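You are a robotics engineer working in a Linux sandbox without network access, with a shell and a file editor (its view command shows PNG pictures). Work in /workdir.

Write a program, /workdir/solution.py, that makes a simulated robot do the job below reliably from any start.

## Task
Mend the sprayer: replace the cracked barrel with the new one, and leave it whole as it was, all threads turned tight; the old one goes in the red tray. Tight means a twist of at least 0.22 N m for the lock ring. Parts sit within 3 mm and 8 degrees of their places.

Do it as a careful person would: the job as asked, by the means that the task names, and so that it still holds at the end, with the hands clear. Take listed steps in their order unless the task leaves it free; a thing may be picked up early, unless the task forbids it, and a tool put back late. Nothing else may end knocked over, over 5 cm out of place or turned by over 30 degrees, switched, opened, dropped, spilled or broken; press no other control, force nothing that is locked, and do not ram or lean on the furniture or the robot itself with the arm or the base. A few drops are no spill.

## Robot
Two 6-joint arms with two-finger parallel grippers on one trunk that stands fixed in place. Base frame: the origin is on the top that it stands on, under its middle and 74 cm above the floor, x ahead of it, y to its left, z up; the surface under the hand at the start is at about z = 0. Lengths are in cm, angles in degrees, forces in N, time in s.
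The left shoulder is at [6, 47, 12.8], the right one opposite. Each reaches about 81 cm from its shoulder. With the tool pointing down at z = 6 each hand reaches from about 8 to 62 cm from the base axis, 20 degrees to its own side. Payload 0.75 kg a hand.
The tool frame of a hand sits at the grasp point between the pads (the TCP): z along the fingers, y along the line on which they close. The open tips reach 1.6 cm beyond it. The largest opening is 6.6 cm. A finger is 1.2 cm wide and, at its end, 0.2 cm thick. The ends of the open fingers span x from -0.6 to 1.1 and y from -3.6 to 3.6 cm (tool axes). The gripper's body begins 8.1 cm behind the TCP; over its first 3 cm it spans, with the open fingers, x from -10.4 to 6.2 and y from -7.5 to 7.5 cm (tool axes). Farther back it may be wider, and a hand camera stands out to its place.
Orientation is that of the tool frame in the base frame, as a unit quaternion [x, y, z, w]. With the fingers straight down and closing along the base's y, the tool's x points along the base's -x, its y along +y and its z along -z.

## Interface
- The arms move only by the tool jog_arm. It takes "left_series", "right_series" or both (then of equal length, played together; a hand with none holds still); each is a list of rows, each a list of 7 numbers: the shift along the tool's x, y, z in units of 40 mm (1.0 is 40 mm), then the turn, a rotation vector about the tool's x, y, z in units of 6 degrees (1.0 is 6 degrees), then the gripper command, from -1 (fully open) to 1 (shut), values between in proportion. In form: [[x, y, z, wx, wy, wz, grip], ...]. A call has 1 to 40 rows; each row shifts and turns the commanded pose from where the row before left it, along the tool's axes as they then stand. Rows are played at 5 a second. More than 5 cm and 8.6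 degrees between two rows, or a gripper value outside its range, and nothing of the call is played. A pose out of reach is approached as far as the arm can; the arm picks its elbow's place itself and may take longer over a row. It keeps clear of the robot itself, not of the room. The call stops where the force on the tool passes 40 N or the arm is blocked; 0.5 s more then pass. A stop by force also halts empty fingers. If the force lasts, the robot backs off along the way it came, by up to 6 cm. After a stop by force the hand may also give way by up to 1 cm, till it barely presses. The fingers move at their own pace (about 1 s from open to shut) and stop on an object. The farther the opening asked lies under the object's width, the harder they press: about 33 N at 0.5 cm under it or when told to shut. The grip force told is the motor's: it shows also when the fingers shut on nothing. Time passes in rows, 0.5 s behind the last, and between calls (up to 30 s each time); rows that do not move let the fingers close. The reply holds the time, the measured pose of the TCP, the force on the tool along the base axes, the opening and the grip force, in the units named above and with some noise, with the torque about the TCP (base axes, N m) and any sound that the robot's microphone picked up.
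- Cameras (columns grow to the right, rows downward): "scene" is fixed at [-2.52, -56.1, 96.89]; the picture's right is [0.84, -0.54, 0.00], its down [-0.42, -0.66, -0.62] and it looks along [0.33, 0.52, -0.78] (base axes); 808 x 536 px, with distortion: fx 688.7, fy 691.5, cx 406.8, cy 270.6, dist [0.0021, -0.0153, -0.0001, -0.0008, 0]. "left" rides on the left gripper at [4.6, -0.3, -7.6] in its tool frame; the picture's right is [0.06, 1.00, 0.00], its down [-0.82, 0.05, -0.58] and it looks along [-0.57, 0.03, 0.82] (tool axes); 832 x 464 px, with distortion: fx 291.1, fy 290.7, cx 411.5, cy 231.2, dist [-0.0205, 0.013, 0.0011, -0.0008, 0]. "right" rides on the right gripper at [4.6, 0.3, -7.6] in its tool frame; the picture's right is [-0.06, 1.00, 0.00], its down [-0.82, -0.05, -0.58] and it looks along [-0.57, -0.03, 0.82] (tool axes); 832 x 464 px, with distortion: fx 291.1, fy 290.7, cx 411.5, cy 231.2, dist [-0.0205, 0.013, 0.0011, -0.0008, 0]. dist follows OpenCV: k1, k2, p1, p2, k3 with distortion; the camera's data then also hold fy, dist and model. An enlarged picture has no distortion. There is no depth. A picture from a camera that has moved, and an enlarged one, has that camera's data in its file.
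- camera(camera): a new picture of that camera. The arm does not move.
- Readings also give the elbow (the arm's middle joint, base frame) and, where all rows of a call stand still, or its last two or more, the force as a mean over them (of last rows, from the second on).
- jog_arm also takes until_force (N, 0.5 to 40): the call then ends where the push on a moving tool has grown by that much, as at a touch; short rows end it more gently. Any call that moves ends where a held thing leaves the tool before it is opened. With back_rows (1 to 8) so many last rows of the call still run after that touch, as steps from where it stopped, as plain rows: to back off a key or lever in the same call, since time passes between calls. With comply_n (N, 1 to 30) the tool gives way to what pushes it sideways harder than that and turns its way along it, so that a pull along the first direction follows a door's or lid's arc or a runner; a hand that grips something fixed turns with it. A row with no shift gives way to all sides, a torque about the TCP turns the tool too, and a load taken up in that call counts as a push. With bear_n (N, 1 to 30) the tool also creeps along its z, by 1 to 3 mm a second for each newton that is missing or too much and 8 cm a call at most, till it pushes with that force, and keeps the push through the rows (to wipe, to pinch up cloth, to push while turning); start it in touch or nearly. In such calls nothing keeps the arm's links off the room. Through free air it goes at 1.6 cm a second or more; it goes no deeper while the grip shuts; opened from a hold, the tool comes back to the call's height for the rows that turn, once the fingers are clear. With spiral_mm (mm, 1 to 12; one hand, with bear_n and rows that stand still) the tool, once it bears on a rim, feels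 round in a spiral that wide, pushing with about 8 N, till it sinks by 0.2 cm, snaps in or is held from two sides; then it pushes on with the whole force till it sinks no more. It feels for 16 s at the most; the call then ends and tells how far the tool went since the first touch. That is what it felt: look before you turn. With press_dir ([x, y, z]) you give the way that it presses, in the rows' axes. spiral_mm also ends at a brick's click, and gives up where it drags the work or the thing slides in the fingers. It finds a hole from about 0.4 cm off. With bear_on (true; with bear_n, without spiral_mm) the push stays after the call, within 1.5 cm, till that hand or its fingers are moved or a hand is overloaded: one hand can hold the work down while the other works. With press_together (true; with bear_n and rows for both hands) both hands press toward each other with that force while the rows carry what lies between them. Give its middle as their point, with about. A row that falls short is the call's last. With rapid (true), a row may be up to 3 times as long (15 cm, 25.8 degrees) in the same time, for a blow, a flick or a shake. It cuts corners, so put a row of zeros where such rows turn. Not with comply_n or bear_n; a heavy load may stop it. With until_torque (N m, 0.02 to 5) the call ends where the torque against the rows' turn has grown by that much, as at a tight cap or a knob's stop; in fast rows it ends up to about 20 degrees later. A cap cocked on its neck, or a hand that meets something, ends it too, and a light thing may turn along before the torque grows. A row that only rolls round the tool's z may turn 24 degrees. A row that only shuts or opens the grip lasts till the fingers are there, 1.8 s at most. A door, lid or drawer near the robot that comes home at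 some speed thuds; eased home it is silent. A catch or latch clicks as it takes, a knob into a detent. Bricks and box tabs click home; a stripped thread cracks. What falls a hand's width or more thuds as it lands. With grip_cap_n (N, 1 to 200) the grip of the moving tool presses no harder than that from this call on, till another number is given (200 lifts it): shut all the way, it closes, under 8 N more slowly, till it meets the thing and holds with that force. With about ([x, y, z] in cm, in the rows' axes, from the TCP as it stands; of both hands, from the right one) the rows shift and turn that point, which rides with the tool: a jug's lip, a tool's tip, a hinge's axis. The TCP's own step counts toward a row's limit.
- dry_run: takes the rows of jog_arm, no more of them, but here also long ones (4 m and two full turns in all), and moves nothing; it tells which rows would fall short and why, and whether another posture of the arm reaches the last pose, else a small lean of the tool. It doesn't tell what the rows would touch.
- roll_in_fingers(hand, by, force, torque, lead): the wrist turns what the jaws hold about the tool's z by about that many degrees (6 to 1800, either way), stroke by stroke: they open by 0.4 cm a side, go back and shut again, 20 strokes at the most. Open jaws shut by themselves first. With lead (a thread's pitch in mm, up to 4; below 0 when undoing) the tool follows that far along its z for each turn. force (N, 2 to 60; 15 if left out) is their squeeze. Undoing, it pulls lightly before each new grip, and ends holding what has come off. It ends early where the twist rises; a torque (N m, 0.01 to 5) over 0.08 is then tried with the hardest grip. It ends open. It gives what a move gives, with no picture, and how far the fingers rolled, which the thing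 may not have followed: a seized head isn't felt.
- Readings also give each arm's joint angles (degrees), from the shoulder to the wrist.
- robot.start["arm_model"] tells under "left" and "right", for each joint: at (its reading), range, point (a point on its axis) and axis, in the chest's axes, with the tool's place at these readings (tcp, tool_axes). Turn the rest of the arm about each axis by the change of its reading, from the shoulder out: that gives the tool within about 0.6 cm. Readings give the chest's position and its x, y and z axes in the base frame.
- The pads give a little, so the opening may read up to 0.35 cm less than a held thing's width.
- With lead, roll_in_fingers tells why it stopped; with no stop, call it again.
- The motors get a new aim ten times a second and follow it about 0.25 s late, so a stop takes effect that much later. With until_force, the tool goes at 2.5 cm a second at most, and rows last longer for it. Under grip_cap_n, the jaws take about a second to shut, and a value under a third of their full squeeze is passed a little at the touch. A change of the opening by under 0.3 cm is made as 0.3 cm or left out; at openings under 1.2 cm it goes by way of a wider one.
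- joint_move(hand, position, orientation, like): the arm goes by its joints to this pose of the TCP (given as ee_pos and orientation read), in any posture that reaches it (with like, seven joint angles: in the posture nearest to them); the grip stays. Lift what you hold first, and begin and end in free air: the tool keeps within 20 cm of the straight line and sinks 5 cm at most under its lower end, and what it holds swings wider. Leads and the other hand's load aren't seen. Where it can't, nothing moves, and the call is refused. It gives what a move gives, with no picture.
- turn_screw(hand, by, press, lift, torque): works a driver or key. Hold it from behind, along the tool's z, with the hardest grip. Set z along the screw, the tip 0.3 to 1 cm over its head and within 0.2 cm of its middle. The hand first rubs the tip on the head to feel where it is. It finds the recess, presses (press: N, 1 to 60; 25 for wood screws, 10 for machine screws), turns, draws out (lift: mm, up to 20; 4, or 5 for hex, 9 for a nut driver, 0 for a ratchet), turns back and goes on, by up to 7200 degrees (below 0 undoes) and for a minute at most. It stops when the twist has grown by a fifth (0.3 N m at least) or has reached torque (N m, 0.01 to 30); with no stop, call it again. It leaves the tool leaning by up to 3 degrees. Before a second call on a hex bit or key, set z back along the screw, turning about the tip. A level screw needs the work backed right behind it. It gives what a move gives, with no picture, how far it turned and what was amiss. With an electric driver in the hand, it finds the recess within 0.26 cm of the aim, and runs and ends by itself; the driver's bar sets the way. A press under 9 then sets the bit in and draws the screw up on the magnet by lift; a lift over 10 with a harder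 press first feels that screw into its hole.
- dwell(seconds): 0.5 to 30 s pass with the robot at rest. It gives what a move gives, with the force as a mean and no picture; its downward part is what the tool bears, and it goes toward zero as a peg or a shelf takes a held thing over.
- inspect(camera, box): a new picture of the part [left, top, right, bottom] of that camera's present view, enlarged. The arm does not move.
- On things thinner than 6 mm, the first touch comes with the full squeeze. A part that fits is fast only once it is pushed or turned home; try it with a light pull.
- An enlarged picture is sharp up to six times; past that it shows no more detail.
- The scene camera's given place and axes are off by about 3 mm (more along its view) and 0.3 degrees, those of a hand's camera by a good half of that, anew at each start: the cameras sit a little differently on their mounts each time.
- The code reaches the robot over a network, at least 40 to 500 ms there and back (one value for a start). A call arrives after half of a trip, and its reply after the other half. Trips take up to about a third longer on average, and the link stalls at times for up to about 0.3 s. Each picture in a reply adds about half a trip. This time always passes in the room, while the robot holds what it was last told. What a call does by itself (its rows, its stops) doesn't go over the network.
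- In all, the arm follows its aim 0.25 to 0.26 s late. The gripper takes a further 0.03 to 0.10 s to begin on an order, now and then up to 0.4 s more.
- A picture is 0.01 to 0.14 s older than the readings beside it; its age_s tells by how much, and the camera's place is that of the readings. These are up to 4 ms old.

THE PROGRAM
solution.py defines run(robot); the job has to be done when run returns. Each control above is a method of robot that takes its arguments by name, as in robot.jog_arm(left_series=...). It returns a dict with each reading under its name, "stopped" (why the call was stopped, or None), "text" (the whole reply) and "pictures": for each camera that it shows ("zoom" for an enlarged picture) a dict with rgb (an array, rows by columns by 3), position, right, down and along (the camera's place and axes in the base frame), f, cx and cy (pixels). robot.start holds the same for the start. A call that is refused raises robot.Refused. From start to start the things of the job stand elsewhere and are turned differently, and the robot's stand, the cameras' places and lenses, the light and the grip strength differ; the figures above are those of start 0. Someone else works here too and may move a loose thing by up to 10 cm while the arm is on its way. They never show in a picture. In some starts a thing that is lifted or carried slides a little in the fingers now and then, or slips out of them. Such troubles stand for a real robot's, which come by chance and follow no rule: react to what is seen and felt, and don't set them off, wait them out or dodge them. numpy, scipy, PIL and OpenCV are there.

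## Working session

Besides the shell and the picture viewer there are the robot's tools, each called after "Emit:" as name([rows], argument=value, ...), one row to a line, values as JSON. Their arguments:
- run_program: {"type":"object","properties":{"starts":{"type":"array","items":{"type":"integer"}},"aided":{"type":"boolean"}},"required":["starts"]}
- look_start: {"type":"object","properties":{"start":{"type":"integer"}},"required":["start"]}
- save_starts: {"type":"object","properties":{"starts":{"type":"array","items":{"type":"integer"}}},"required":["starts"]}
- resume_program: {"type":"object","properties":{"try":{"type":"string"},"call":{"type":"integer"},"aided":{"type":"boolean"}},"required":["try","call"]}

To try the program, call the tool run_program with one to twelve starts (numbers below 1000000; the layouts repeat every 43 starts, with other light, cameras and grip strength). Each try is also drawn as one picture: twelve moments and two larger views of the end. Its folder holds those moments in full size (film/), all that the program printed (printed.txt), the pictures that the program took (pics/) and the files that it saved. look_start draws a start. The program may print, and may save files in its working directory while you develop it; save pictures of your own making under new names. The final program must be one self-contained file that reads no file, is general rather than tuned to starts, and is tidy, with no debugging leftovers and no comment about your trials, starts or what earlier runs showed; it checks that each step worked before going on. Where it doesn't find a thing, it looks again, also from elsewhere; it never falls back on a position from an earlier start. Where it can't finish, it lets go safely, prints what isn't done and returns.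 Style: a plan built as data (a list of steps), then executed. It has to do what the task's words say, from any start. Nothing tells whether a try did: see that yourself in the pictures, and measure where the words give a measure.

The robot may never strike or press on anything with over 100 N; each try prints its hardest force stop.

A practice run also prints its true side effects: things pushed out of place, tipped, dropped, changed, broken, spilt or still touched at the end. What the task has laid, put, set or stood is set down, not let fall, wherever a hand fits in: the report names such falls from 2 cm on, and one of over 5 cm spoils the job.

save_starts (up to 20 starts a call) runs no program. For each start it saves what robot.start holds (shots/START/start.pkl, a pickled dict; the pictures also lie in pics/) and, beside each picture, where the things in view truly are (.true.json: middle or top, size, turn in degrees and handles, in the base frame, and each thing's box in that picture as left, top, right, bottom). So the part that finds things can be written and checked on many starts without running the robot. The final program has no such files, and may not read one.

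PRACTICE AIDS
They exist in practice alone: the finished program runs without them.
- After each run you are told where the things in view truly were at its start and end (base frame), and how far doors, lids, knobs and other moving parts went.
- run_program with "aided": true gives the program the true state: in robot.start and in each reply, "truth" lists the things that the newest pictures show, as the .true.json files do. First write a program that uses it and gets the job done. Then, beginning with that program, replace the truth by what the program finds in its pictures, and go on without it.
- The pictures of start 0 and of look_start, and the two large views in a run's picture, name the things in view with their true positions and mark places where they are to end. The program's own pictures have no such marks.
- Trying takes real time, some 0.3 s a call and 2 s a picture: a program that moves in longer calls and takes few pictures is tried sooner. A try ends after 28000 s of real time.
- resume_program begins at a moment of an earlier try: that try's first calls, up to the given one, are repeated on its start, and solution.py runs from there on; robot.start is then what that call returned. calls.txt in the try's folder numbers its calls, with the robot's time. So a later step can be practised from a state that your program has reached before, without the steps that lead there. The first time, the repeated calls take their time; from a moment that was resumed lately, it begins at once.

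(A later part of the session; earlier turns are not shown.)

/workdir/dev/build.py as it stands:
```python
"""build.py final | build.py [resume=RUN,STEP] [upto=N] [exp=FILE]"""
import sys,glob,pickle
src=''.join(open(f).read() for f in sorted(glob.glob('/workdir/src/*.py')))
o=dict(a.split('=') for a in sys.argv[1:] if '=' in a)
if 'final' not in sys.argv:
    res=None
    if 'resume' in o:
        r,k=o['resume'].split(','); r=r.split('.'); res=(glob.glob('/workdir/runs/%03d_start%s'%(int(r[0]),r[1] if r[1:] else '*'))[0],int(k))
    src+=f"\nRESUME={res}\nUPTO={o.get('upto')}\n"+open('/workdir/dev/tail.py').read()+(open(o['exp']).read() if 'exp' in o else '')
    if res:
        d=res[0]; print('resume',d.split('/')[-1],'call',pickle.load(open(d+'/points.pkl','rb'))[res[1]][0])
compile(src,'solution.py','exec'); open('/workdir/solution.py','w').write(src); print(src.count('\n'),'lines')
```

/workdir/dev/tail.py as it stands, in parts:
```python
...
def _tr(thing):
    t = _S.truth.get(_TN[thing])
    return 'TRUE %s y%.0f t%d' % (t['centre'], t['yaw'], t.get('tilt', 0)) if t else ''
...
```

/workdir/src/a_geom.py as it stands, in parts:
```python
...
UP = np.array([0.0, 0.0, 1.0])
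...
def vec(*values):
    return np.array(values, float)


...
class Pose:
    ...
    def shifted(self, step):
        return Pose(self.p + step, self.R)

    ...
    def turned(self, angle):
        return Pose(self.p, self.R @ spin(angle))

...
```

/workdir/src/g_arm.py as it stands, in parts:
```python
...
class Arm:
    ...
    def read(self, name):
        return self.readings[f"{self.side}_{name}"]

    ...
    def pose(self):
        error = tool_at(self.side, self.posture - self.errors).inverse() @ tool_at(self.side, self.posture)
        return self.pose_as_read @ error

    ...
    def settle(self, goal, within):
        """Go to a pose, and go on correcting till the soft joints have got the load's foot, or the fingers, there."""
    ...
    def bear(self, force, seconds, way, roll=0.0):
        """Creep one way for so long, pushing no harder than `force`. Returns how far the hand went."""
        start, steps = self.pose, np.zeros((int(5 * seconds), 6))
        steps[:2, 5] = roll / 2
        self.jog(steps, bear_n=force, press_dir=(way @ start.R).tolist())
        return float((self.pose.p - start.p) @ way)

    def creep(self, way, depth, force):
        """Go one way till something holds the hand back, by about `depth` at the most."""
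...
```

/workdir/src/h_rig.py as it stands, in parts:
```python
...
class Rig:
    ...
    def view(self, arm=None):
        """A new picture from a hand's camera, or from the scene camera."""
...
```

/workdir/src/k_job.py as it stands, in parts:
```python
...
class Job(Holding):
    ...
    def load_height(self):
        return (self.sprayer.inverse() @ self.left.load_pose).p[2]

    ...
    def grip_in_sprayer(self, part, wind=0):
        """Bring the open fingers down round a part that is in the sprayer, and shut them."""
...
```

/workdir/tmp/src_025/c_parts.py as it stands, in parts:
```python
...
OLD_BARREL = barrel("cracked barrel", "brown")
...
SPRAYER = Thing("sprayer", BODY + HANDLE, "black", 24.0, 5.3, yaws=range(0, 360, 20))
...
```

```bash
cd /workdir; for s in 87 88 91 92 94 96 98 101 103 104 89 97; do echo "== $s"; grep -E "stroke True|TROUBLE|BUG|NOTE" runs/027_start$s/trace.txt | grep -v "torque grew" | cut -c1-200; done; sed -n '/=== STEP 7/,/=== STEP 8/p' runs/027_start87/trace.txt | cut -c1-200 | head -120
```

```text
== 87
154  305.5        NOTE jog_arm ['stopped in row 4 (left hand): the held thing left the tool; the commanded pose is now the measured one']
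154  305.5      TROUBLE the left arm was stopped: stopped in row 4 (left hand): the held thing left the tool; the commanded pose is now the measured one
179  343.0        NOTE jog_arm ['stopped in row 4 (left hand): the held thing left the tool; the commanded pose is now the measured one']
179  343.0      TROUBLE the left arm was stopped: stopped in row 4 (left hand): the held thing left the tool; the commanded pose is now the measured one
207  382.2        NOTE jog_arm ['stopped in row 3 (left hand): the held thing left the tool; the commanded pose is now the measured one']
207  382.2      TROUBLE the left arm was stopped: stopped in row 3 (left hand): the held thing left the tool; the commanded pose is now the measured one
244  445.9        NOTE jog_arm ['stopped in row 5 (left hand): the held thing left the tool; the commanded pose is now the measured one']
244  445.9      TROUBLE the left arm was stopped: stopped in row 5 (left hand): the held thing left the tool; the commanded pose is now the measured one
375  669.5   stroke True wound 728 [0.06 0.01 0.01 0.04 0.06 0.05 0.05 0.02 0.05 0.04 0.06 0.09]
== 88
251  439.5   stroke True wound 730 [0.09 0.08 0.07 0.06 0.05 0.03 0.06 0.05 0.04 0.1  0.05 0.06]
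== 91
244  479.5   stroke True wound 725 [ 0.02 -0.02  0.04  0.02  0.04  0.04  0.04  0.05  0.05  0.04  0.07  0.05]
== 92
254  461.1   stroke True wound 736 [0.13 0.06 0.05 0.11 0.07 0.12 0.13 0.16 0.12 0.05 0.07 0.1 ]
== 94
246  436.6   stroke True wound 728 [0.12 0.04 0.04 0.07 0.06 0.08 0.06 0.04 0.06 0.07 0.05 0.03]
== 96
250  509.1   stroke True wound 731 [0.03 0.11 0.06 0.12 0.09 0.09 0.12 0.14 0.07 0.08 0.11 0.11]
== 98
247  509.5   stroke True wound 727 [ 0.03  0.05  0.06  0.03  0.05  0.   -0.02 -0.01  0.08  0.07  0.01  0.06]
== 101
250  471.0   stroke True wound 723 [0.06 0.03 0.05 0.06 0.01 0.07 0.07 0.05 0.04 0.09 0.06 0.08]
== 103
270  501.1   stroke True wound 727 [0.08 0.04 0.07 0.06 0.04 0.06 0.03 0.05 0.05 0.07 0.07 0.06]
== 104
242  442.7   stroke True wound 726 [0.09 0.07 0.05 0.05 0.04 0.03 0.02 0.05 0.04 0.04 0.05 0.05]
== 89
254  473.0   stroke True wound 729 [0.09 0.08 0.1  0.07 0.04 0.04 0.07 0.05 0.11 0.06 0.07 0.05]
== 97
257  500.4   stroke True wound 729 [0.09 0.06 0.09 0.02 0.07 0.08 0.09 0.11 0.07 0.02 0.09 0.04]
129  255.0  === STEP 7 put the cracked barrel in the red tray real 682 s
129  255.0  discard cracked barrel
129  255.0   look_for cracked barrel
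129  255.0   grip_in_sprayer cracked barrel
129  255.0    hold_sprayer
130  259.6    travel L <[23.15  8.4  21.8 ] y131 t179.5> off [-0.    0.27 -0.67] 1.8 q [-66.  13.  77.   1.  92. -18.]
131  259.6    locate sprayer m0.91 q0.91 s0.90 [23.06  8.51  7.89] y-63.7 t0.3 TRUE [22.3, 8.1, 7.9] y-63 t0
133  261.2    locate sprayer m0.89 q0.89 s0.90 [23.07  8.49  7.9 ] y-63.8 t0.2 TRUE [22.3, 8.1, 7.9] y-63 t0
135  264.1    settle L 1 calls off [-0.05  0.04  0.05] 0.3
136  265.7    shut L [200] None [23.15  8.62 18.21] w2.77 F[ 4.3 -9.2  1. ] tw-0.03 q6 -16.8
136  265.7   lift_out cracked barrel
136  265.7    eases_to 15.90 0.10
138  271.6     bear L [4.00 4.00] 4.39 [23.24  8.54 23.07] w2.77 F[ -2.7   4.  -11.1] tw-0.02 q6 -16.7
139  275.8     bear L [4.00 3.69] 0.20 [23.25  8.57 23.27] w2.77 F[-3.   5.6 -9.9] tw-0.02 q6 -16.7
140  277.9     bear L [4.00 1.40 -4.00] 0.08 [23.17  8.55 23.34] w2.77 F[ -3.6   7.2 -13.9] tw-0.10 q6 -19.7
141  279.9     bear L [4.00 1.40 8.00] 0.05 [23.37  8.66 23.4 ] w2.77 F[-1.5  1.  -7.7] tw0.02 q6 -12.9
142  281.9     bear L [4.00 1.40 -12.00] 0.33 [23.15  8.51 23.73] w2.77 F[-2.1  2.5 -9.5] tw-0.11 q6 -23.7
143  284.0     bear L [4.00 1.40 16.00] 0.10 [23.76  8.81 23.82] w2.77 F[-0.2  2.2 -9.4] tw0.07 q6 -8.8
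144  286.0     bear L [4.00 1.40 -20.00] 0.06 [23.07  8.45 23.89] w2.77 F[-0.5 -1.3 -7. ] tw-0.35 q6 -26.4
145  288.0     bear L [4.00 1.40 24.00] 0.23 [23.72  8.75 24.11] w2.77 F[ 1.2 -0.6 -7. ] tw0.02 q6 -5.1
146  290.1     bear L [4.00 1.40 -28.00] 0.47 [23.11  8.5  24.58] w2.77 F[ -4.4   4.6 -11. ] tw-0.18 q6 -31.1
148  294.0     bear L [4.00 2.45] 0.05 [23.1   8.5  25.05] w2.77 F[ -4.3   8.1 -13.9] tw-0.09 q6 -31.9
149  296.1     bear L [4.00 1.40 -4.00] 0.26 [23.1   8.5  25.31] w2.77 F[-3.9  4.  -9.5] tw-0.20 q6 -35.5
150  298.1     bear L [4.00 1.40 8.00] 0.06 [23.48  8.67 25.37] w2.77 F[ -3.8   5.6 -12.5] tw0.19 q6 -29.5
151  300.2     bear L [4.00 1.40 -12.00] 0.08 [23.15  8.54 25.45] w2.74 F[ -5.7   8.9 -12.9] tw-0.09 q6 -40.2
152  302.2     bear L [4.00 1.40 16.00] 0.27 [23.7   8.81 25.71] w2.74 F[ -1.8   5.5 -10. ] tw0.11 q6 -25.3
153  304.3     bear L [4.00 1.40 -20.00] 0.15 [23.38  8.64 25.87] w2.44 F[-1.3  3.3 -7.3] tw-0.13 q6 -43.9
154  305.5        NOTE jog_arm ['stopped in row 4 (left hand): the held thing left the tool; the commanded pose is now the measured one']
154  305.5      TROUBLE the left arm was stopped: stopped in row 4 (left hand): the held thing left the tool; the commanded pose is now the measured one
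154  305.5  PRINT put the cracked barrel in the red tray: the left arm was stopped: stopped in row 4 (left hand): the held thing left the tool; the commanded pose is now the measured one
154  305.5  recover
155  307.2   open L [] None [23.43  8.63 26.28] w6.59 F[ 1.3 -1.5  2.9] tw0.00 q6 -27.6
156  308.6  === STEP 7 put the cracked barrel in the red tray real 791 s
156  308.6  discard cracked barrel
156  308.6   look_for cracked barrel
156  308.6    hold_sprayer
157  310.1    travel L <[23.19  8.51 28.7 ] y131 t179.8> off [0.05 0.09 0.17] 0.2 q [-66.  15.  59.  -0. 107. -17.]
158  310.1    locate sprayer m0.84 q0.85 s0.92 [24.46  8.42  8.1 ] y-71.9 t1.8 TRUE [23.7, 8.0, 8.1] y-71 t2
158  310.1    stand_afresh
159  311.9     open R [5.00] None [26.05  0.51  9.55] w5.00 F[ 2.2  1.2 -0.7] tw0.04 q6 -134.8
160  311.9     locate sprayer m0.85 q0.85 s0.96 [24.38  8.2   7.93] y-71.8 t0.3 TRUE [23.6, 7.8, 7.9] y-71 t0
160  311.9     errors L [-0.19  0.04  0.03  2.43 -1.05  2.91]
161  313.9     shut R [200] None [26.    0.49  9.54] w1.26 F[-1.6 -2.   0.7] tw-0.03 q6 -134.5
162  313.9    locate sprayer m0.85 q0.85 s0.94 [24.41  8.24  7.92] y-71.9 t0.0 TRUE [23.6, 7.8, 7.9] y-71 t0
162  313.9    spot cracked barrel 13.350000855960996 q0.38 h7.14 t0; q0.43 h8.39 t3; q0.41 h8.78 t8; q0.50 h10.57 t3; q0.51 h11.08 t3; q0.64 h11.65 t8; q0.94 h13.15 t4; q0.97 h13.21 t4; q0.97 h13.27 t
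162  313.9   grip_in_sprayer cracked barrel
162  313.9    hold_sprayer
163  316.1    travel L <[24.47  8.23 27.85] y123 t180.0> off [-0.12 -0.    0.03] 0.2 q [-65.  16.  59.  -0. 105.  -8.]
164  316.1    locate sprayer m0.75 q0.75 s0.89 [24.45  8.24  7.9 ] y-71.8 t0.5 TRUE [23.6, 7.8, 7.9] y-71 t0
166  318.2    locate sprayer m0.73 q0.73 s0.89 [24.44  8.25  7.9 ] y-71.8 t0.6 TRUE [23.6, 7.8, 7.9] y-71 t0
168  321.3    settle L 1 calls off [ 0.12  0.05 -0.05] 0.4
169  323.0    shut L [200] None [24.79  8.42 24.2 ] w2.89 F[  5.6 -11.6   2.1] tw0.05 q6 -7.4
169  323.0   lift_out cracked barrel
169  323.0    eases_to 15.90 0.10
171  327.4     bear L [4.00 2.68] 0.46 [24.61  8.46 25.06] w2.89 F[ -5.1   5.6 -16.2] tw-0.02 q6 -7.4
172  329.5     bear L [4.00 1.40 -4.00] 0.31 [24.45  8.35 25.37] w2.85 F[ -3.1   3.  -13. ] tw-0.14 q6 -10.3
173  331.5     bear L [4.00 1.40 8.00] 0.08 [24.71  8.43 25.45] w2.85 F[ -3.4   4.  -14. ] tw0.20 q6 -4.6
174  333.6     bear L [4.00 1.40 -12.00] 0.03 [24.47  8.37 25.48] w2.81 F[ -4.7   5.1 -13.8] tw-0.12 q6 -14.7
175  335.6     bear L [4.00 1.40 16.00] 0.15 [25.01  8.62 25.62] w2.85 F[  0.    2.2 -10.5] tw0.24 q6 -1.1
176  337.6     bear L [4.00 1.40 -20.00] 0.11 [24.54  8.41 25.74] w2.77 F[ -1.4   1.6 -10.6] tw-0.25 q6 -18.0
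177  339.7     bear L [4.00 1.40 24.00] 0.26 [25.01  8.68 25.99] w2.77 F[ -4.4  10.1 -18.5] tw0.06 q6 3.9
178  341.7     bear L [4.00 1.40 -28.00] 0.32 [24.4   8.41 26.32] w2.66 F[ 0.8 -4.3 -5.4] tw-0.28 q6 -22.1
179  343.0        NOTE jog_arm ['stopped in row 4 (left hand): the held thing left the tool; the commanded pose is now the measured one']
179  343.0      TROUBLE the left arm was stopped: stopped in row 4 (left hand): the held thing left the tool; the commanded pose is now the measured one
179  343.0  PRINT put the cracked barrel in the red tray: the left arm was stopped: stopped in row 4 (left hand): the held thing left the tool; the commanded pose is now the measured one
179  343.0  recover
180  344.6   open L [] None [24.79  8.56 26.61] w6.59 F[-0.4  0.  -1. ] tw0.02 q6 2.4
181  346.3  === STEP 7 put the cracked barrel in the red tray real 867 s
181  346.3  discard cracked barrel
181  346.3   look_for cracked barrel
181  346.3    hold_sprayer
182  347.5    travel L <[24.66  8.34 28.69] y123 t179.4> off [0.1  0.15 0.07] 0.2 q [-64.  16.  57.  -0. 107.  -7.]
183  347.5    locate sprayer m0.82 q0.83 s0.90 [25.32  7.95  8.11] y-75.4 t2.2 TRUE [24.5, 7.5, 8.1] y-75 t2
183  347.5    stand_afresh
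184  349.1     open R [5.00] None [26.01  0.69  9.96] w5.00 F[ 1.5  0.1 -2. ] tw-0.04 q6 -134.8
185  349.1     locate sprayer m0.85 q0.85 s0.93 [25.51  8.09  7.94] y-76.0 t0.4 TRUE [24.7, 7.6, 7.9] y-75 t0
185  349.1     errors L [-0.19  0.07  0.03  2.43 -0.94  2.89]
186  351.2     shut R [200] None [26.    0.7   9.97] w1.11 F[ 2.7  0.6 -0.1] tw0.03 q6 -134.9
187  351.2    locate sprayer m0.82 q0.82 s0.90 [25.46  8.13  7.94] y-77.4 t0.2 TRUE [24.7, 7.6, 7.9] y-77 t0
187  351.2    spot cracked barrel 13.21014656237531 q0.42 h7.41 t3; q0.38 h8.38 t6; q0.43 h8.94 t3; q0.46 h10.17 t3; q0.55 h11.42 t4; q0.96 h13.05 t2; q0.97 h13.10 t2; q0.99 h13.16 t3; q0.99 h13.21 t3
187  351.2   grip_in_sprayer cracked barrel
187  351.2    hold_sprayer
188  353.1    travel L <[25.46  8.16 27.71] y118 t179.8> off [-0.37 -0.16  0.47] 0.2 q [-64.  17.  57.  -0. 106.  -2.]
189  353.1    locate sprayer m0.79 q0.79 s0.89 [25.48  8.08  7.91] y-76.5 t2.2 TRUE [24.7, 7.6, 7.9] y-77 t0
189  353.1    stand_afresh
190  355.2     open R [5.00] None [25.99  0.7   9.97] w5.00 F[ 1.6  1.2 -1.8] tw0.03 q6 -134.9
191  355.2     locate sprayer m0.88 q0.88 s0.91 [25.48  8.08  7.91] y-77.5 t2.2 TRUE [24.7, 7.6, 7.9] y-77 t0
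191  355.2     errors L [-0.2   0.1   0.06  2.62 -0.32  2.9 ]
192  357.2     shut R [200] None [25.99  0.7   9.97] w1.11 F[2.7 1.7 0.2] tw0.02 q6 -135.0
193  357.2    locate sprayer m0.85 q0.85 s0.89 [25.4   8.55  7.85] y-77.5 t1.5 TRUE [24.7, 7.6, 7.9] y-77 t0
195  359.3    locate sprayer m0.80 q0.80 s0.89 [25.42  8.56  7.84] y-77.6 t1.5 TRUE [24.7, 7.6, 7.9] y-77 t0
197  362.7    settle L 1 calls off [-0.05  0.06 -0.07] 0.3
198  364.3    shut L [200] None [25.26  8.95 23.97] w2.85 F[  5.2 -11.6   3.3] tw-0.02 q6 -0.1
198  364.3   lift_out cracked barrel
198  364.3    eases_to 15.90 0.10
200  368.8     bear L [4.00 2.79] 0.21 [25.16  9.02 24.51] w2.85 F[ -4.1   5.5 -13.8] tw0.06 q6 0.1
201  370.8     bear L [4.00 1.40 -4.00] 0.36 [25.02  8.95 24.87] w2.85 F[ -1.    2.2 -10.7] tw-0.09 q6 -3.1
202  372.9     bear L [4.00 1.40 8.00] 0.08 [25.35  9.09 24.95] w2.85 F[-0.5 -0.1 -9.6] tw0.19 q6 2.8
203  374.9     bear L [4.00 1.40 -12.00] 0.20 [25.16  9.01 25.15] w2.77 F[ -2.6   3.6 -11.4] tw-0.15 q6 -6.7
204  376.9     bear L [4.00 1.40 16.00] 0.09 [25.49  9.24 25.24] w2.77 F[ -2.2   6.1 -12.1] tw0.08 q6 7.9
205  379.0     bear L [4.00 1.40 -20.00] 0.17 [25.07  9.03 25.41] w2.74 F[ 1.8 -5.3 -3.8] tw-0.23 q6 -10.4
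206  381.0     bear L [4.00 1.40 24.00] 0.29 [25.27  9.16 25.69] w2.37 F[-1.7  2.4 -9.3] tw0.11 q6 11.4
207  382.2        NOTE jog_arm ['stopped in row 3 (left hand): the held thing left the tool; the commanded pose is now the measured one']
207  382.2      TROUBLE the left arm was stopped: stopped in row 3 (left hand): the held thing left the tool; the commanded pose is now the measured one
207  382.2  PRINT put the cracked barrel in the red tray: the left arm was stopped: stopped in row 3 (left hand): the held thing left the tool; the commanded pose is now the measured one
207  382.2  recover
208  383.9   open L [] None [25.18  9.15 25.9 ] w6.59 F[0.4 0.  1.1] tw-0.02 q6 -4.4
210  387.1   open R [] None [26.04  0.81 10.43] w6.59 F[ 0.9 -0.6 -1.5] tw-0.02 q6 -134.5
211  389.0   find sprayer
212  393.9    travel R <[ 29. -47.  33.] y180 t180.0> off [-0.05 -0.55 -0.31] 1.5 q [ -3. -21.  92.   2. 109.  -2.]
213  395.6    travel L <[19.95 19.48 27.  ] y117 t180.0> off [ 0.28 -0.14 -0.28] 1.2 q [-63.  -8.  92.   0.  97.  -1.]
214  395.6    locate sprayer m0.90 q0.90 s1.00 [26.11  8.32  7.64] y-79.9 t0.9 TRUE [25.6, 7.5, 7.9] y-79 t0
214  395.6    errors L [-0.2   0.1  -0.08  2.62 -0.53  2.89]
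214  395.6  === STEP 7 put the cracked barrel in the red tray real 943 s
214  395.6  discard cracked barrel
214  395.6   look_for cracked barrel
214  395.6    hold_sprayer
215  398.9     travel L <[29. 47. 33.] y180 t180.0> off [ 0.42  0.1  -0.32] 1.7 q [  1. -20.  92.  -1. 109.   2.]
216  398.9     work place <[24. 11.  0.] y-80 t0.0> back 39.29362626206707
216  398.9     take_handle <[24. 11.  0.] y-80 t0.0>
```

```bash
cd /workdir; sed -n '/=== STEP 7/,/=== STEP 9/p' runs/027_start87/trace.txt | cut -c1-200 | sed -n '121,250p'; cat dev/r22.py
```

```text
217  405.6      travel R <[29.   -7.36 11.05] y-80 t105.0> off [ 0.36 -0.07  0.58] 1.1 q [  38.   17.  123.  101.   60. -140.]
218  405.6      locate sprayer m0.73 q0.74 s0.76 [25.55  7.63  7.89] y-79.2 t0.2 TRUE [25.6, 7.5, 7.9] y-79 t0
218  405.6      errors R [-0.11  0.17  0.01 -0.17  0.25 -3.87]
220  409.7      settle R 1 calls off [-0.02  0.04  0.  ] 0.2
221  411.4      shut R [200] None [27.26 -0.98  9.41] w1.55 F[-4.6 -5.4  2.6] tw-0.04 q6 -141.8
221  411.4     slide <[24. 11.  0.] y-80 t0.0>
223  415.7     travel L <[18.9  21.49 27.  ] y117 t180.0> off [-0.17  0.1   0.26] 0.7 q [-64. -14.  96.   1.  97.  -1.]
223  415.7     stand_afresh
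224  417.0      open R [5.00] None [25.65  2.21  9.41] w5.03 F[-1.8 -4.3  2.1] tw0.07 q6 -142.1
225  417.0      locate sprayer m0.88 q0.88 s1.00 [24.96 11.2   7.78] y-79.9 t0.6 TRUE [24.4, 10.5, 7.9] y-79 t0
225  417.0      errors L [-0.2   0.09 -0.13  2.61 -0.68  2.86]
226  418.9      shut R [200] None [25.66  2.22  9.4 ] w1.41 F[-2.4 -4.8  3.2] tw-0.03 q6 -142.1
227  420.6    travel L <[25.06 11.04 28.65] y115 t180.0> off [-0.15 -0.04 -0.37] 0.5 q [-63.  11.  65.   0. 104.   2.]
228  420.6    locate sprayer m0.83 q0.83 s0.89 [25.23 11.2   7.97] y-81.1 t0.2 TRUE [24.4, 10.5, 7.9] y-80 t0
228  420.6    spot cracked barrel 13.278776070019052 q0.41 h7.17 t3; q0.46 h7.84 t1; q0.41 h9.41 t3; q0.42 h10.13 t2; q0.50 h11.13 t3; q0.56 h12.02 t4; q0.96 h13.14 t1; q0.96 h13.18 t1; q0.97 h13.22 t
228  420.6   grip_in_sprayer cracked barrel
228  420.6    hold_sprayer
229  422.2    travel L <[25.24 11.12 27.78] y114 t179.8> off [ 0.19 -0.11  0.04] 0.2 q [-62.  11.  66.   0. 103.   4.]
230  422.2    locate sprayer m0.81 q0.81 s0.89 [25.21 11.18  7.93] y-80.7 t1.0 TRUE [24.4, 10.6, 7.9] y-80 t0
232  423.8    locate sprayer m0.82 q0.82 s0.90 [25.19 11.21  7.93] y-80.7 t1.1 TRUE [24.4, 10.6, 7.9] y-80 t0
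234  426.3    settle L 1 calls off [ 0.09 -0.05  0.09] 0.3
235  427.7    shut L [200] None [25.33 11.46 24.23] w2.85 F[ 0.2 -3.   0.3] tw0.02 q6 4.5
235  427.7   lift_out cracked barrel
235  427.7    eases_to 15.90 0.10
237  432.2     bear L [4.00 2.69] 0.16 [25.26 11.47 24.71] w2.85 F[ -2.3   2.8 -11.8] tw0.03 q6 4.5
238  434.2     bear L [4.00 1.40 -4.00] 0.05 [25.08 11.38 24.76] w2.85 F[ -2.4   3.  -12.5] tw-0.17 q6 1.9
239  436.3     bear L [4.00 1.40 8.00] 0.15 [25.38 11.54 24.9 ] w2.85 F[ -1.9   2.7 -10.9] tw0.18 q6 7.4
240  438.3     bear L [4.00 1.40 -12.00] 0.21 [25.21 11.48 25.12] w2.77 F[ 0.7 -1.2 -7.2] tw-0.12 q6 -2.3
241  440.4     bear L [4.00 1.40 16.00] 0.34 [25.57 11.64 25.45] w2.81 F[ -3.9   6.2 -18. ] tw0.30 q6 10.8
242  442.4     bear L [4.00 1.40 -20.00] 0.16 [25.01 11.44 25.62] w2.77 F[ -2.2   1.6 -10.1] tw-0.23 q6 -5.8
243  444.4     bear L [4.00 1.40 24.00] 0.12 [25.43 11.65 25.73] w2.70 F[ 1.5 -2.  -5.2] tw0.08 q6 16.2
244  445.9        NOTE jog_arm ['stopped in row 5 (left hand): the held thing left the tool; the commanded pose is now the measured one']
244  445.9      TROUBLE the left arm was stopped: stopped in row 5 (left hand): the held thing left the tool; the commanded pose is now the measured one
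244  445.9  PRINT put the cracked barrel in the red tray: the left arm was stopped: stopped in row 5 (left hand): the held thing left the tool; the commanded pose is now the measured one
244  445.9  recover
245  447.6   open L [] None [25.35 11.58 26.1 ] w6.59 F[ 1.4 -3.6  2.2] tw0.01 q6 -10.6
246  449.2  === STEP 7 put the cracked barrel in the red tray real 1022 s
246  449.2  discard cracked barrel
246  449.2   look_for cracked barrel
246  449.2    hold_sprayer
247  450.6    travel L <[25.38 11.55 28.73] y114 t178.9> off [-0.06 -0.04  0.12] 0.3 q [-61.  10.  65.  -1. 104.   4.]
248  450.6    locate sprayer m0.85 q0.86 s0.90 [26.17 10.92  8.04] y-84.9 t0.8 TRUE [25.4, 10.3, 8.0] y-84 t1
248  450.6    spot cracked barrel 13.33972072550985 q0.45 h7.35 t4; q0.41 h7.84 t3; q0.35 h8.73 t3; q0.44 h10.14 t3; q0.49 h11.32 t6; q0.93 h13.14 t3; q0.92 h13.20 t3; q0.93 h13.26 t3; q0.99 h13.34 t3
248  450.6   grip_in_sprayer cracked barrel
248  450.6    hold_sprayer
249  452.5    travel L <[26.17 11.11 27.84] y110 t179.2> off [-0.08  0.04  0.29] 0.3 q [-61.  11.  65.  -0. 103.  10.]
250  452.5    locate sprayer m0.76 q0.76 s0.89 [26.17 10.9   8.  ] y-84.7 t2.5 TRUE [25.3, 10.3, 8.0] y-84 t1
250  452.5    stand_afresh
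251  454.4     open R [5.00] None [25.99  2.35  9.55] w5.00 F[ 1.2  0.8 -1.2] tw-0.01 q6 -141.7
252  454.4     locate sprayer m0.88 q0.88 s0.91 [26.15 10.8   7.95] y-84.8 t1.6 TRUE [25.3, 10.2, 7.9] y-84 t0
252  454.4     errors L [-0.21  0.14 -0.14  2.93 -0.39  2.93]
253  456.7     shut R [200] None [26.01  2.35  9.52] w1.29 F[0.7 0.  0.8] tw-0.01 q6 -141.8
254  456.7    locate sprayer m0.78 q0.78 s0.89 [26.24 11.09  7.91] y-84.1 t1.1 TRUE [25.3, 10.2, 7.9] y-84 t0
256  459.1    locate sprayer m0.79 q0.79 s0.89 [26.25 11.07  7.88] y-84.2 t1.1 TRUE [25.3, 10.2, 7.9] y-84 t0
258  462.4    settle L 1 calls off [ 0.03  0.07 -0.02] 0.3
259  464.0    shut L [200] None [26.3  11.34 24.2 ] w2.85 F[ 4.3 -6.2 -0.5] tw0.03 q6 9.3
259  464.0   lift_out cracked barrel
259  464.0    eases_to 15.90 0.10
261  468.5     bear L [4.00 2.68] 0.27 [26.15 11.32 24.71] w2.85 F[ -3.3   4.3 -12.1] tw0.04 q6 9.2
262  470.5     bear L [4.00 1.40 -4.00] 0.43 [25.99 11.26 25.14] w2.81 F[ -5.    6.7 -15.3] tw-0.04 q6 5.7
263  472.6     bear L [4.00 1.40 8.00] 0.28 [26.23 11.38 25.42] w2.81 F[ -3.7   3.9 -12.3] tw0.25 q6 11.8
264  474.6     bear L [4.00 1.40 -12.00] 0.27 [25.97 11.24 25.69] w2.77 F[ -4.3   5.8 -14.8] tw-0.11 q6 2.2
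265  476.6     bear L [4.00 1.40 16.00] 0.83 [26.32 11.46 26.52] w2.77 F[-2.1  4.2 -5.7] tw0.01 q6 17.3
267  479.4     bear L [4.00 1.22] 1.72 [26.24 11.64 28.66] w2.77 F[-5.9  9.5 -7.1] tw0.01 q6 17.3
268  480.6   put_in_tray L
269  484.3    travel L <[31.91 32.62 17.11] y142 t180.0> off [ 0.   -0.07 -0.19] 0.6 q [-29. -10. 113.  -1.  78.   9.]
270  484.3    locate red tray m0.88 q0.99 s0.50 [31.68 33.53  1.25] y82.1 t0.6 TRUE [31.3, 32.6, 1.2] y-97 t0
270  484.3    hold q1.00 s0.87 /1 foot [ 0.48  0.27 10.97] axis [ -3.54  -1.33 -57.18] mid [31.85 32.72 11.24] TRUE [31.4, 31.9, 11.3] y-47 t3 h 6.42
270  484.3    set_down L <[31.68 33.53  0.21] y-38 t0.0>
271  486.5     settle L 1 calls off [ 0.08 -0.09  0.29] 0.6
273  491.8     bear L [3.00 3.50] 1.10 [31.67 33.56 11.32] w2.77 F[1.5 0.4 4.6] tw-0.00 q6 13.2
274  494.9     bear L [3.00 2.58] -0.00 [31.68 33.55 11.32] w2.77 F[-0.3  0.4  3.6] tw0.02 q6 13.2
275  496.1     open L [5.75] None [31.63 33.55 11.27] w5.77 F[-0.1  0.3  2.2] tw0.01 q6 13.2
277  498.4     locate cracked barrel m0.77 q0.97 s0.82 [31.79 33.59  5.58] y-38.3 t1.8 TRUE [31.5, 32.7, 5.7] y-49 t0
277  498.4   keep_in_tray cracked barrel
277  498.4     find red tray
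278  501.1      travel L <[21.06 39.1  21.  ] y152 t180.0> off [ 0.25 -0.08  0.42] 1.4 q [-28. -37. 125.   0.  91.   0.]
279  501.1      locate red tray m0.97 q0.98 s0.92 [31.79 33.38  0.8 ] y82.1 t2.5 TRUE [31.3, 32.6, 1.2] y-97 t0
279  501.1     find cracked barrel
280  502.6      travel L <[21.15 39.13 21.  ] y153 t180.0> off [-0.2   0.07  0.09] 0.4 q [-28. -37. 126.   0.  91.  -0.]
281  502.6      locate cracked barrel m0.97 q0.98 s0.81 [31.83 33.34  5.4 ] y-38.3 t0.6 TRUE [31.5, 32.7, 5.7] y-49 t0
281  502.6    in tray True [-0.03 -0.04  5.8 ]
281  502.6  PRINT done: put the cracked barrel in the red tray
281  502.6  === STEP 8 put in the new barrel real 1125 s
281  502.6  install new barrel
281  502.6   look_for new barrel
281  502.6   bring new barrel
281  502.6   hold_sprayer
281  502.6   pick_up L new barrel <[11.86 22.65 -0.07] y-90 t0.0> <[ 0.15  0.   10.9 ] y180 t180.0>
282  505.8    travel L <[11.86 22.5  17.83] y90 t180.0> off [ 0.17  0.41 -0.41] 1.2 q [-76. -19. 120.   0.  80.  14.]
283  505.8    locate new barrel m0.97 q0.98 s1.00 [12.18 23.01  5.27] y-90.4 t0.8 TRUE [11.3, 22.4, 5.3] y146 t0
285  509.0    settle L 1 calls off [-0.01  0.04  0.02] 0.4
286  509.0    locate new barrel m0.94 q0.94 s1.00 [12.16 22.98  5.26] y-90.5 t0.6 TRUE [11.3, 22.4, 5.3] y146 t0
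288  512.0    settle L 1 calls off [ 0.07 -0.05  0.02] 0.2
289  513.4    shut L [200] None [12.22 22.79 10.77] w2.85 F[-0.5  1.   4.9] tw-0.06 q6 15.0
290  515.3   insert new barrel
291  518.6    travel L <[26.42 11.45 29.18] y111 t178.9> off [-0.18  0.05  0.5 ] 0.8 q [-60.  11.  62.  -1. 105.   9.]
292  518.6    locate sprayer m0.97 q0.98 s0.63 [26.97 11.06  7.93] y-90.4 t0.2 TRUE [26.1, 10.1, 8.0] y-90 t1
292  518.6    hold q0.87 s0.83 /1 foot [ 0.14 -0.04 10.67] axis [ -0.49   0.69 -57.29] mid [26.19 11.42 24.31] TRUE [25.3, 10.6, 24.3] y166 t3 h 18.99
293  520.5    settle L 1 calls off [0.06 0.09 0.02] 0.3
294  520.5    locate sprayer m0.98 q0.99 s0.59 [26.97 11.06  7.92] y-90.4 t0.1 TRUE [26.1, 10.1, 8.0] y-90 t1
294  520.5    hold q0.84 s0.84 /10 foot [ 0.18 -0.09 10.76] axis [ -0.49   1.02 -57.29] mid [27.   11.38 22.85] TRUE [26.1, 10.6, 22.8] y160 t1 h 17.54
295  522.4    settle L 1 calls off [ 0.13  0.02 -0.04] 0.5
295  522.4    eases_to 7.30 0.55
297  527.9     bear L [4.00 4.00] 1.57 [26.86 11.   25.28] w2.85 F[ 5.3 -7.9  6.1] tw-0.04 q6 15.6
298  532.5     bear L [4.00 4.00] 0.03 [26.83 11.   25.26] w2.85 F[-1.   1.9  0.5] tw-0.00 q6 15.5
299  534.6     bear L [4.00 1.40 -4.00] 0.04 [26.8  10.99 25.22] w2.81 F[-0.5  1.7  1.1] tw-0.03 q6 11.9
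300  536.6     bear L [4.00 1.40 8.00] 1.06 [26.76 11.14 24.16] w2.81 F[ 1.3 -0.8  3.5] tw-0.03 q6 19.4
302  542.1     bear L [4.00 4.00] 4.57 [26.68 11.02 19.25] w2.81 F[ 2.5 -3.7  4.4] tw-0.03 q6 19.5
303  544.9     bear L [4.00 2.29] 1.28 [26.67 10.94 17.97] w2.81 F[-1.   2.4  3.2] tw0.03 q6 19.5
304  547.0     bear L [4.00 1.49] 0.03 [26.7  10.89 17.94] w2.81 F[0.9 0.4 4.8] tw0.02 q6 19.5
305  548.3    open L [] None [26.53 10.9  17.82] w6.59 F[1.3 0.4 1.7] tw0.03 q6 19.5
307  550.4   locate sprayer m0.94 q0.94 s0.89 [26.93 10.98  7.88] y-90.9 t0.6 TRUE [26.0, 10.1, 7.9] y-90 t0
307  550.4   spot new barrel 7.3 q1.00 h7.45 t1; q1.00 h7.50 t1; q1.00 h7.55 t1; q0.55 h9.10 t5; q0.54 h9.35 t6; q0.31 h11.13 t4; q0.27 h12.00 t3; q0.33 h12.89 t5; q0.26 h13.49 t5; q0.33 h14.37 t4; q0
307  550.4  PRINT done: put in the new barrel
307  550.4  === STEP 9 put on the lock ring real 1217 s
import pickle,glob,re,numpy as np
rows=[]
for d in sorted(glob.glob('/workdir/runs/02[134]_*')):
    tr=open(d+'/trace.txt').read()
    m=re.search(r'grip_in_sprayer cracked barrel',tr)
    if not m: continue
    s=tr[m.end():]
    hy=float(re.search(r'travel L <\[[^\]]*\] y(-?\d+)',s).group(1)); 
    sy=float(re.search(r'locate sprayer .* y(-?[\d.]+) t',s).group(1))
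    w=re.search(r'shut L \[200\] None \[[^\]]*\] w(\S+)',s).group(1)
    seg=s[:re.search('put_in_tray|TROUBLE',s).start()]; out=re.findall(r'bear L \[([^\]]*)\] (-?[\d.]+)',seg)
    m=re.search(r'insert new barrel',tr); ins=[];wi=''
    if m:
        wi=re.findall(r'shut L \[200\] None \[[^\]]*\] w(\S+)',tr[:m.start()])[-1]
        seg=tr[m.end():]; seg=seg[:re.search('spot new|TROUBLE',seg).start()]; ins=re.findall(r'bear L \[([^\]]*)\] (-?[\d.]+)',seg)
    f=lambda b:' '.join(x[1]+('r'+x[0].split()[2][0] if len(x[0].split())>2 else '') for x in b[:8])
    rows.append(((hy-sy)%30,d[-11:],w,f(out),wi,f(ins)))
for r in sorted(rows): print('%4.1f %s w%s out: %-50s | w%s in: %s'%r)
```

```bash
cd /workdir/dev; sed -i "s#glob.glob('/workdir/runs/02\[134\]_\*')#glob.glob('/workdir/runs/'+sys.argv[1]+'_*')#; s/^import pickle,glob,re/import sys,pickle,glob,re/" r22.py; python3 r22.py "02[57]"; echo; python3 r22.py "02[134]"
```

```text
13.0 27_start103 w2.78 out: 4.30 2.30 2.36                                     | w2.84 in: 1.82 -0.00 0.07r- 1.25r8 4.78 0.69 0.01
14.0 027_start87 w2.77 out: 4.39 0.20 0.08r- 0.05r8 0.33r- 0.10r1 0.06r- 0.23r2 | w2.85 in: 1.57 0.03 0.04r- 1.06r8 4.57 1.28 0.03
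14.0 27_start104 w2.76 out: 4.18 3.89 1.37                                     | w2.80 in: 4.41 3.73 0.71 0.00
15.0 025_start43 w2.77 out: 4.05 4.11 1.48                                     | w2.82 in: 4.38 3.91 0.69 -0.00
15.0 025_start46 w2.75 out: 4.33 4.20 1.24                                     | w2.82 in: 2.23 0.01 0.04r- 0.86r8 4.34 1.50 -0.00
15.0 025_start47 w2.77 out: 4.16 2.44 2.60                                     | w2.77 in: 4.27 4.21 0.69 0.01
15.0 025_start50 w2.75 out: 3.98 4.13 1.13                                     | w2.79 in: 4.17 3.94 0.86 -0.00
15.0 025_start52 w2.78 out: 4.82 4.97                                          | w2.85 in: 1.34 0.04 0.71r- 0.27 0.13r- 0.22r8 1.75r- 4.54
15.0 025_start54 w2.76 out: 4.24 4.94                                          | w2.82 in: 2.06 0.01 1.38r- 4.31 1.09 0.00
15.0 025_start56 w2.77 out: 4.03 4.41 1.15                                     | w2.77 in: 4.06 3.99 0.72 0.01
15.0 025_start61 w2.76 out: 4.22 4.46 1.32                                     | w2.78 in: 4.34 4.61 0.47
15.0 025_start62 w2.75 out: 4.28 4.78                                          | w2.83 in: 2.16 0.01 0.02r- 0.04r8 1.74r- 4.20 0.94 0.01
15.0 027_start88 w2.77 out: 4.76 4.78                                          | w2.81 in: 4.56 4.33 0.09
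15.0 027_start89 w2.77 out: 4.43 4.50                                          | w2.83 in: 1.88 -0.02 0.01r- 1.21r8 4.50 1.04 -0.00
15.0 027_start91 w2.79 out: 4.06 4.56 1.27                                     | w2.79 in: 4.38 3.98 0.92 0.00
15.0 027_start96 w2.78 out: 4.27 3.82 1.55                                     | w2.81 in: 1.86 0.03 1.58r- 4.06 1.16 0.01
15.0 027_start97 w2.77 out: 4.18 0.55 1.80r- 2.45                              | w2.81 in: 1.83 0.03 0.04r- 1.75r8 4.24 0.68 0.01
15.0 27_start101 w2.78 out: 4.38 5.07                                          | w2.83 in: 1.14 0.75r- 0.01 1.07r- 4.58 1.12 0.01
16.0 025_start57 w2.77 out: 3.94 4.62 1.67                                     | w2.79 in: 3.11 4.41 1.69 0.01
16.0 025_start58 w2.77 out: 4.04 4.28 1.58                                     | w2.84 in: 1.05 0.02r- 0.73r8 0.01 0.09r- 0.91r8 4.48 1.28
16.0 025_start59 w2.78 out: 4.22 4.05 1.20                                     | w2.78 in: 4.23 4.05 0.77 0.00
16.0 027_start92 w2.76 out: 4.08 4.02 1.66                                     | w2.76 in: 4.40 4.03 0.41
16.0 027_start94 w2.78 out: 4.10 4.02 1.25                                     | w2.78 in: 4.27 3.91 0.92 0.00
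16.0 027_start98 w2.78 out: 4.38 4.90                                          | w2.83 in: 5.12 3.73 -0.01

 0.0 023_start14 w2.84 out: 4.49 4.95                                          | w2.79 in: 1.95 0.02 0.02r4 0.08r4 0.08r4 1.42r4 4.55 0.74
 1.0 024_start58 w2.84 out: 4.02 0.64 0.15r4 0.37r4 0.55r4 0.18 0.23r4 0.22r4  | w in: 
 3.0 023_start15 w2.85 out: 4.56 4.75                                          | w2.85 in: 4.68 4.17 0.00
 3.0 024_start44 w2.86 out: 4.30 3.05 1.95                                     | w2.79 in: 2.04 -0.01 0.04r4 0.03r4 0.05r4 0.86r4 4.50 1.31
 4.0 023_start12 w2.83 out: 4.37 5.11                                          | w2.77 in: 1.88 0.05 0.02r- 1.24r- 5.28 -0.00
 5.0 021_start11 w2.84 out:                                                    | w2.84 in: 4.33 4.20 0.50
 5.0 021_start15 w2.85 out:                                                    | w2.85 in: 4.92 4.18 -0.01
 5.0 023_start49 w2.83 out: 4.48 4.47                                          | w2.80 in: 4.60 3.98 0.64 -0.00
 7.0 024_start55 w2.79 out: 5.99 3.68                                          | w2.82 in: 4.87 4.19 0.01
 9.0 021_start13 w2.81 out:                                                    | w2.86 in: 4.43 3.93 0.33
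 9.0 024_start45 w2.81 out: 4.42 4.35                                          | w2.78 in: 1.88 0.01 0.02r4 0.07r4 0.03r4 0.04r4 1.61r4 4.46
10.0 /021_start2 w2.81 out:                                                    | w2.77 in: 1.71 0.00 4.44 4.29 0.40
11.0 023_start19 w2.77 out: 4.44 4.50                                          | w2.81 in: 4.18 4.11 0.91 -0.00
15.0 024_start46 w2.75 out: 4.27 3.86 1.36                                     | w2.79 in: 4.13 4.12 0.55
16.0 /021_start3 w2.76 out:                                                    | w2.80 in: 2.08 0.03 1.04 1.81 0.02
16.0 024_start50 w2.75 out: 4.06 3.89 1.43                                     | w2.82 in: 4.89 3.93 0.50
17.0 023_start50 w2.75 out: 4.26 3.96 1.19                                     | w2.79 in: 4.16 4.06 0.86 0.00
17.0 024_start53 w2.80 out: 4.30 3.99 1.33                                     | w2.83 in: 4.38 4.20 0.62
19.0 021_start12 w2.77 out:                                                    | w2.83 in: 1.06 1.92 0.04
19.0 023_start18 w2.77 out: 4.46 3.94 1.38                                     | w2.79 in: 4.19 2.34 1.03 1.40 -0.00
21.0 /023_start4 w2.81 out: 4.43 4.90                                          | w2.78 in: 4.24 1.65 -0.00 0.93r4 1.89 0.01
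21.0 023_start51 w2.81 out: 3.90 4.28 1.40                                     | w2.83 in: 2.11 0.01 0.84r- 4.25 1.60 0.02
21.0 024_start47 w2.81 out: 4.23 3.95 1.34                                     | w2.79 in: 4.78 4.12 0.31
22.0 /021_start4 w2.81 out:                                                    | w2.78 in: 2.03 0.01 1.24 1.93 0.01
22.0 023_start53 w2.83 out: 4.14 3.98 1.44                                     | w2.83 in: 4.09 4.00 0.76 -0.00
22.0 024_start51 w2.81 out: 4.14 0.59 0.94r4 3.56                              | w2.78 in: 1.90 0.03 0.01r4 1.44r4 4.01 1.04 -0.00
23.0 /021_start1 w2.84 out:                                                    | w2.81 in: 1.26 1.93 0.04 4.54 4.17 0.46
23.0 /021_start9 w2.81 out:                                                    | w2.77 in: 1.85 0.02
24.0 023_start16 w2.84 out: 4.07 3.92 1.44                                     | w2.79 in: 2.08 0.01 0.01r4 1.12r4 4.33 1.33 0.01
26.0 024_start16 w2.85 out: 4.22 0.31 1.23r4 2.90                              | w2.79 in: 1.72 0.01 0.02r- 0.01r- 0.02r- 0.04r- 0.35r- 1.52r-
26.0 024_start48 w2.83 out: 4.01 1.83 3.27                                     | w2.78 in: 1.10 0.04r4 0.71r4 0.01 1.06r4 4.26 1.50 -0.00
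27.0 /021_start5 w2.84 out:                                                    | w2.84 in: 4.26 4.02 0.80 0.01
27.0 023_start17 w2.84 out: 4.55 0.23 0.67r- 3.34                              | w2.78 in: 1.83 0.03 0.01r- 0.07r- 0.09r- 1.24r- 4.60 0.61
28.0 024_start60 w2.83 out: 4.27 3.60 1.71                                     | w2.77 in: 1.37 0.05 0.05r- 0.05r- 0.64r- 0.02 1.17r- 4.76
29.0 /021_start0 w2.83 out:                                                    | w2.83 in: 2.02 -0.00 4.32 4.04 0.64
```

```bash
cd /workdir/dev; cat > x28.py <<'E'

def experiment(job):
    arm, part = job.left, OLD_BARREL
    job.grip_in_sprayer(part); arm.load = part; job.bench.fitted.pop(part)
    base = arm.pose
    def state(tag, look=False):
        if look: job.view(arm)
        print('@@', tag, 'h %.2f' % job.load_height(), 'off', (arm.pose.p - base.p)[:2], 'F', np.array(arm.read('contact_force')), 'yaw %.1f tw %.2f w %.2f' % (arm.pose.yaw - base.yaw, arm.twist, arm.read('grip_width')), 'Rz %.2f' % job.right.pose.p[2], *((_tr(part), _tr(SPRAYER)) if look else ()))
    state('gripped', True)
    for twist in (0, 8, -8):
        for off in ((0, 0), (.25, 0), (-.25, 0), (0, .25), (0, -.25)):
            arm.settle(base.shifted(vec(*off, 0.4)).turned(-twist), 0.1)
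            state('start %s %s' % (twist, off))
            arm.bear(4.0, 6.0, UP)
            state('   up', job.load_height() < 13)
            arm.bear(4.0, 7.0, -UP)
            if job.load_height() > 8: state('   DOWN', True); arm.creep(-UP, 5, 4.0)
E
python3 build.py resume=27.87,7 upto=7 exp=x28.py
```

```text
resume 027_start87 call 129
2120 lines
```

Emit:
resume_program(try="027_start87", call=129, aided=true)

```text
start 87: the program ran to its end; ended at 565 s after 112 calls; force stops 0; side effects: hs cracked is still touched; hs tank is still touched; picture: runs/028_start87/film.png
truly, at the start (base frame, cm): hand sprayer middle [25.2, 6.7, 7.9], turned -67.0 degrees; barrel middle [23.5, -9.2, 5.3], turned 162.0 degrees; dosing cup middle [25.2, 6.8, 18.5], turned -67.0 degrees; lock ring middle [25.2, 6.8, 15.9], turned -67.0 degrees; scrap top [31.3, 32.6, 0.4], turned -97.0 degrees; trap bucket middle [34.4, -40.0, 4.3], turned -90.0 degrees; red tray middle [31.3, 32.6, 1.2], turned -97.0 degrees; lure basket middle [28.9, -57.5, 2.2], turned -90.0 degrees; trap funnel middle [27.9, -25.0, 2.2], turned -90.0 degrees; leaflet middle [58.5, 15.3, 13.3], turned -99.0 degrees; leaflet middle [61.5, -40.0, 13.3], turned -90.0 degrees; trap roof middle [43.4, -25.0, 0.9], turned -90.0 degrees
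truly, at the end (base frame, cm): hand sprayer middle [22.4, 7.7, 7.9], turned -64.0 degrees; barrel middle [11.3, 22.4, 5.3], turned 146.0 degrees; pump plunger middle [33.3, 20.5, 4.5], turned -44.0 degrees; dosing cup middle [31.8, 46.7, 2.1], turned 16.0 degrees; lock ring middle [27.8, 58.7, 1.3], turned 18.0 degrees; cracked barrel middle [22.4, 7.9, 13.1], turned -71.0 degrees; scrap top [31.3, 32.6, 0.4], turned -97.0 degrees; trap funnel middle [27.9, -25.0, 2.2], turned -90.0 degrees; red tray middle [31.3, 32.6, 1.2], turned -97.0 degrees; trap roof middle [43.4, -25.0, 0.9], turned -90.0 degrees; leaflet middle [58.5, 15.3, 13.3], turned -99.0 degrees; trap bucket middle [34.4, -40.0, 4.3], turned -90.0 degrees
 y-62 t3
@@ start 8 (0, 0) h 7.39 off [-0.18 -0.  ] F [  4.9 -17.2  -1.2] yaw 7.5 tw 0.01 w 2.77 Rz 9.33
@@    up h 13.03 off [0.06 0.36] F [-2.9  1.4 -6.4] yaw 8.2 tw -0.03 w 2.77 Rz 9.33
@@ start 8 (0.25, 0) h 7.36 off [ 0.33 -0.03] F [ 0.3 -2.3 -4.4] yaw 8.2 tw 0.01 w 2.77 Rz 9.31
@@    up h 14.59 off [0.46 0.14] F [-3.5  2.9 -5.4] yaw 8.6 tw 0.01 w 2.77 Rz 9.28
@@    DOWN h 14.26 off [0.4  0.06] F [-1.2  0.6  3.8] yaw 8.5 tw 0.03 w 2.77 Rz 9.19 TRUE [22.6, 8.0, 19.8] y-54 t2 TRUE [22.5, 7.8, 7.9] y-64 t0
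@@ start 8 (-0.25, 0) h 7.25 off [-0.22  0.11] F [  7.6 -12.7  15.8] yaw 8.2 tw 0.06 w 2.77 Rz 9.23
@@    up h 7.61 off [-0.77  0.36] F [ -3.4   7.9 -10.8] yaw 7.9 tw 0.04 w 2.77 Rz 9.48 TRUE [21.6, 8.5, 13.3] y-55 t2 TRUE [21.6, 8.4, 8.3] y-64 t0
@@ start 8 (0, 0.25) h 7.26 off [-0.18  0.16] F [  3.3 -15.6   3. ] yaw 7.4 tw -0.18 w 2.77 Rz 9.25
@@    up h 7.61 off [-0.14  0.45] F [-0.8 -3.9 -9.6] yaw 7.5 tw -0.12 w 2.77 Rz 9.54 TRUE [22.2, 8.5, 13.2] y-56 t2 TRUE [22.2, 8.3, 8.3] y-65 t1
@@ start 8 (0, -0.25) h 7.38 off [ 0.24 -0.18] F [ 1.7 -0.4 -4.3] yaw 8.8 tw -0.02 w 2.77 Rz 9.23
@@    up h 7.89 off [ 0.19 -0.31] F [ -2.2   5.8 -10.6] yaw 8.9 tw 0.04 w 2.77 Rz 9.40 TRUE [22.4, 7.9, 13.5] y-55 t1 TRUE [22.3, 8.0, 8.5] y-64 t3
@@ start -8 (0, 0) h 7.63 off [-0.07 -0.  ] F [-1.9  2.4 -4.9] yaw -8.1 tw 0.02 w 2.77 Rz 9.22
@@    up h 12.55 off [0.02 0.05] F [-3.7  7.  -5.4] yaw -7.7 tw 0.03 w 2.77 Rz 9.29 TRUE [22.3, 8.2, 18.2] y-71 t1 TRUE [22.3, 8.0, 8.0] y-64 t1
@@ start -8 (0.25, 0) h 7.59 off [0.22 0.01] F [ 0.5 -4.9 -5.2] yaw -8.0 tw -0.01 w 2.77 Rz 9.26
@@    up h 14.36 off [0.49 0.23] F [-2.9  5.  -6. ] yaw -7.7 tw 0.02 w 2.77 Rz 9.29
@@ start -8 (-0.25, 0) h 7.36 off [-0.16 -0.  ] F [ 2.9 -1.4 -6.2] yaw -8.1 tw 0.01 w 2.77 Rz 9.23
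@@    up h 14.26 off [-0.25 -0.01] F [-2.   5.7 -6.5] yaw -8.2 tw 0.01 w 2.77 Rz 9.19
@@    DOWN h 14.15 off [-0.27  0.  ] F [ 3.5 -5.8 15.7] yaw -8.1 tw -0.02 w 2.77 Rz 9.17 TRUE [22.0, 8.1, 19.8] y-71 t1 TRUE [22.1, 7.9, 7.9] y-64 t0
@@ start -8 (0, 0.25) h 7.43 off [-0.22  0.11] F [-3.  -1.9 16.2] yaw -8.3 tw 0.08 w 2.77 Rz 9.23
@@    up h 7.71 off [-0.2   0.56] F [-5.1  3.8 -8.5] yaw -8.7 tw -0.05 w 2.77 Rz 9.55 TRUE [22.0, 8.7, 13.3] y-73 t1 TRUE [22.1, 8.4, 8.1] y-65 t1
@@ start -8 (0, -0.25) h 7.38 off [ 0.25 -0.19] F [ 3.2 -3.8 13. ] yaw -7.3 tw 0.05 w 2.77 Rz 9.17
@@    up h 7.98 off [ 0.07 -0.11] F [-3.8  8.2 -9.5] yaw -7.5 tw 0.07 w 2.77 Rz 9.47 TRUE [22.3, 8.2, 13.6] y-72 t2 TRUE [22.2, 8.1, 8.5] y-64 t2
```

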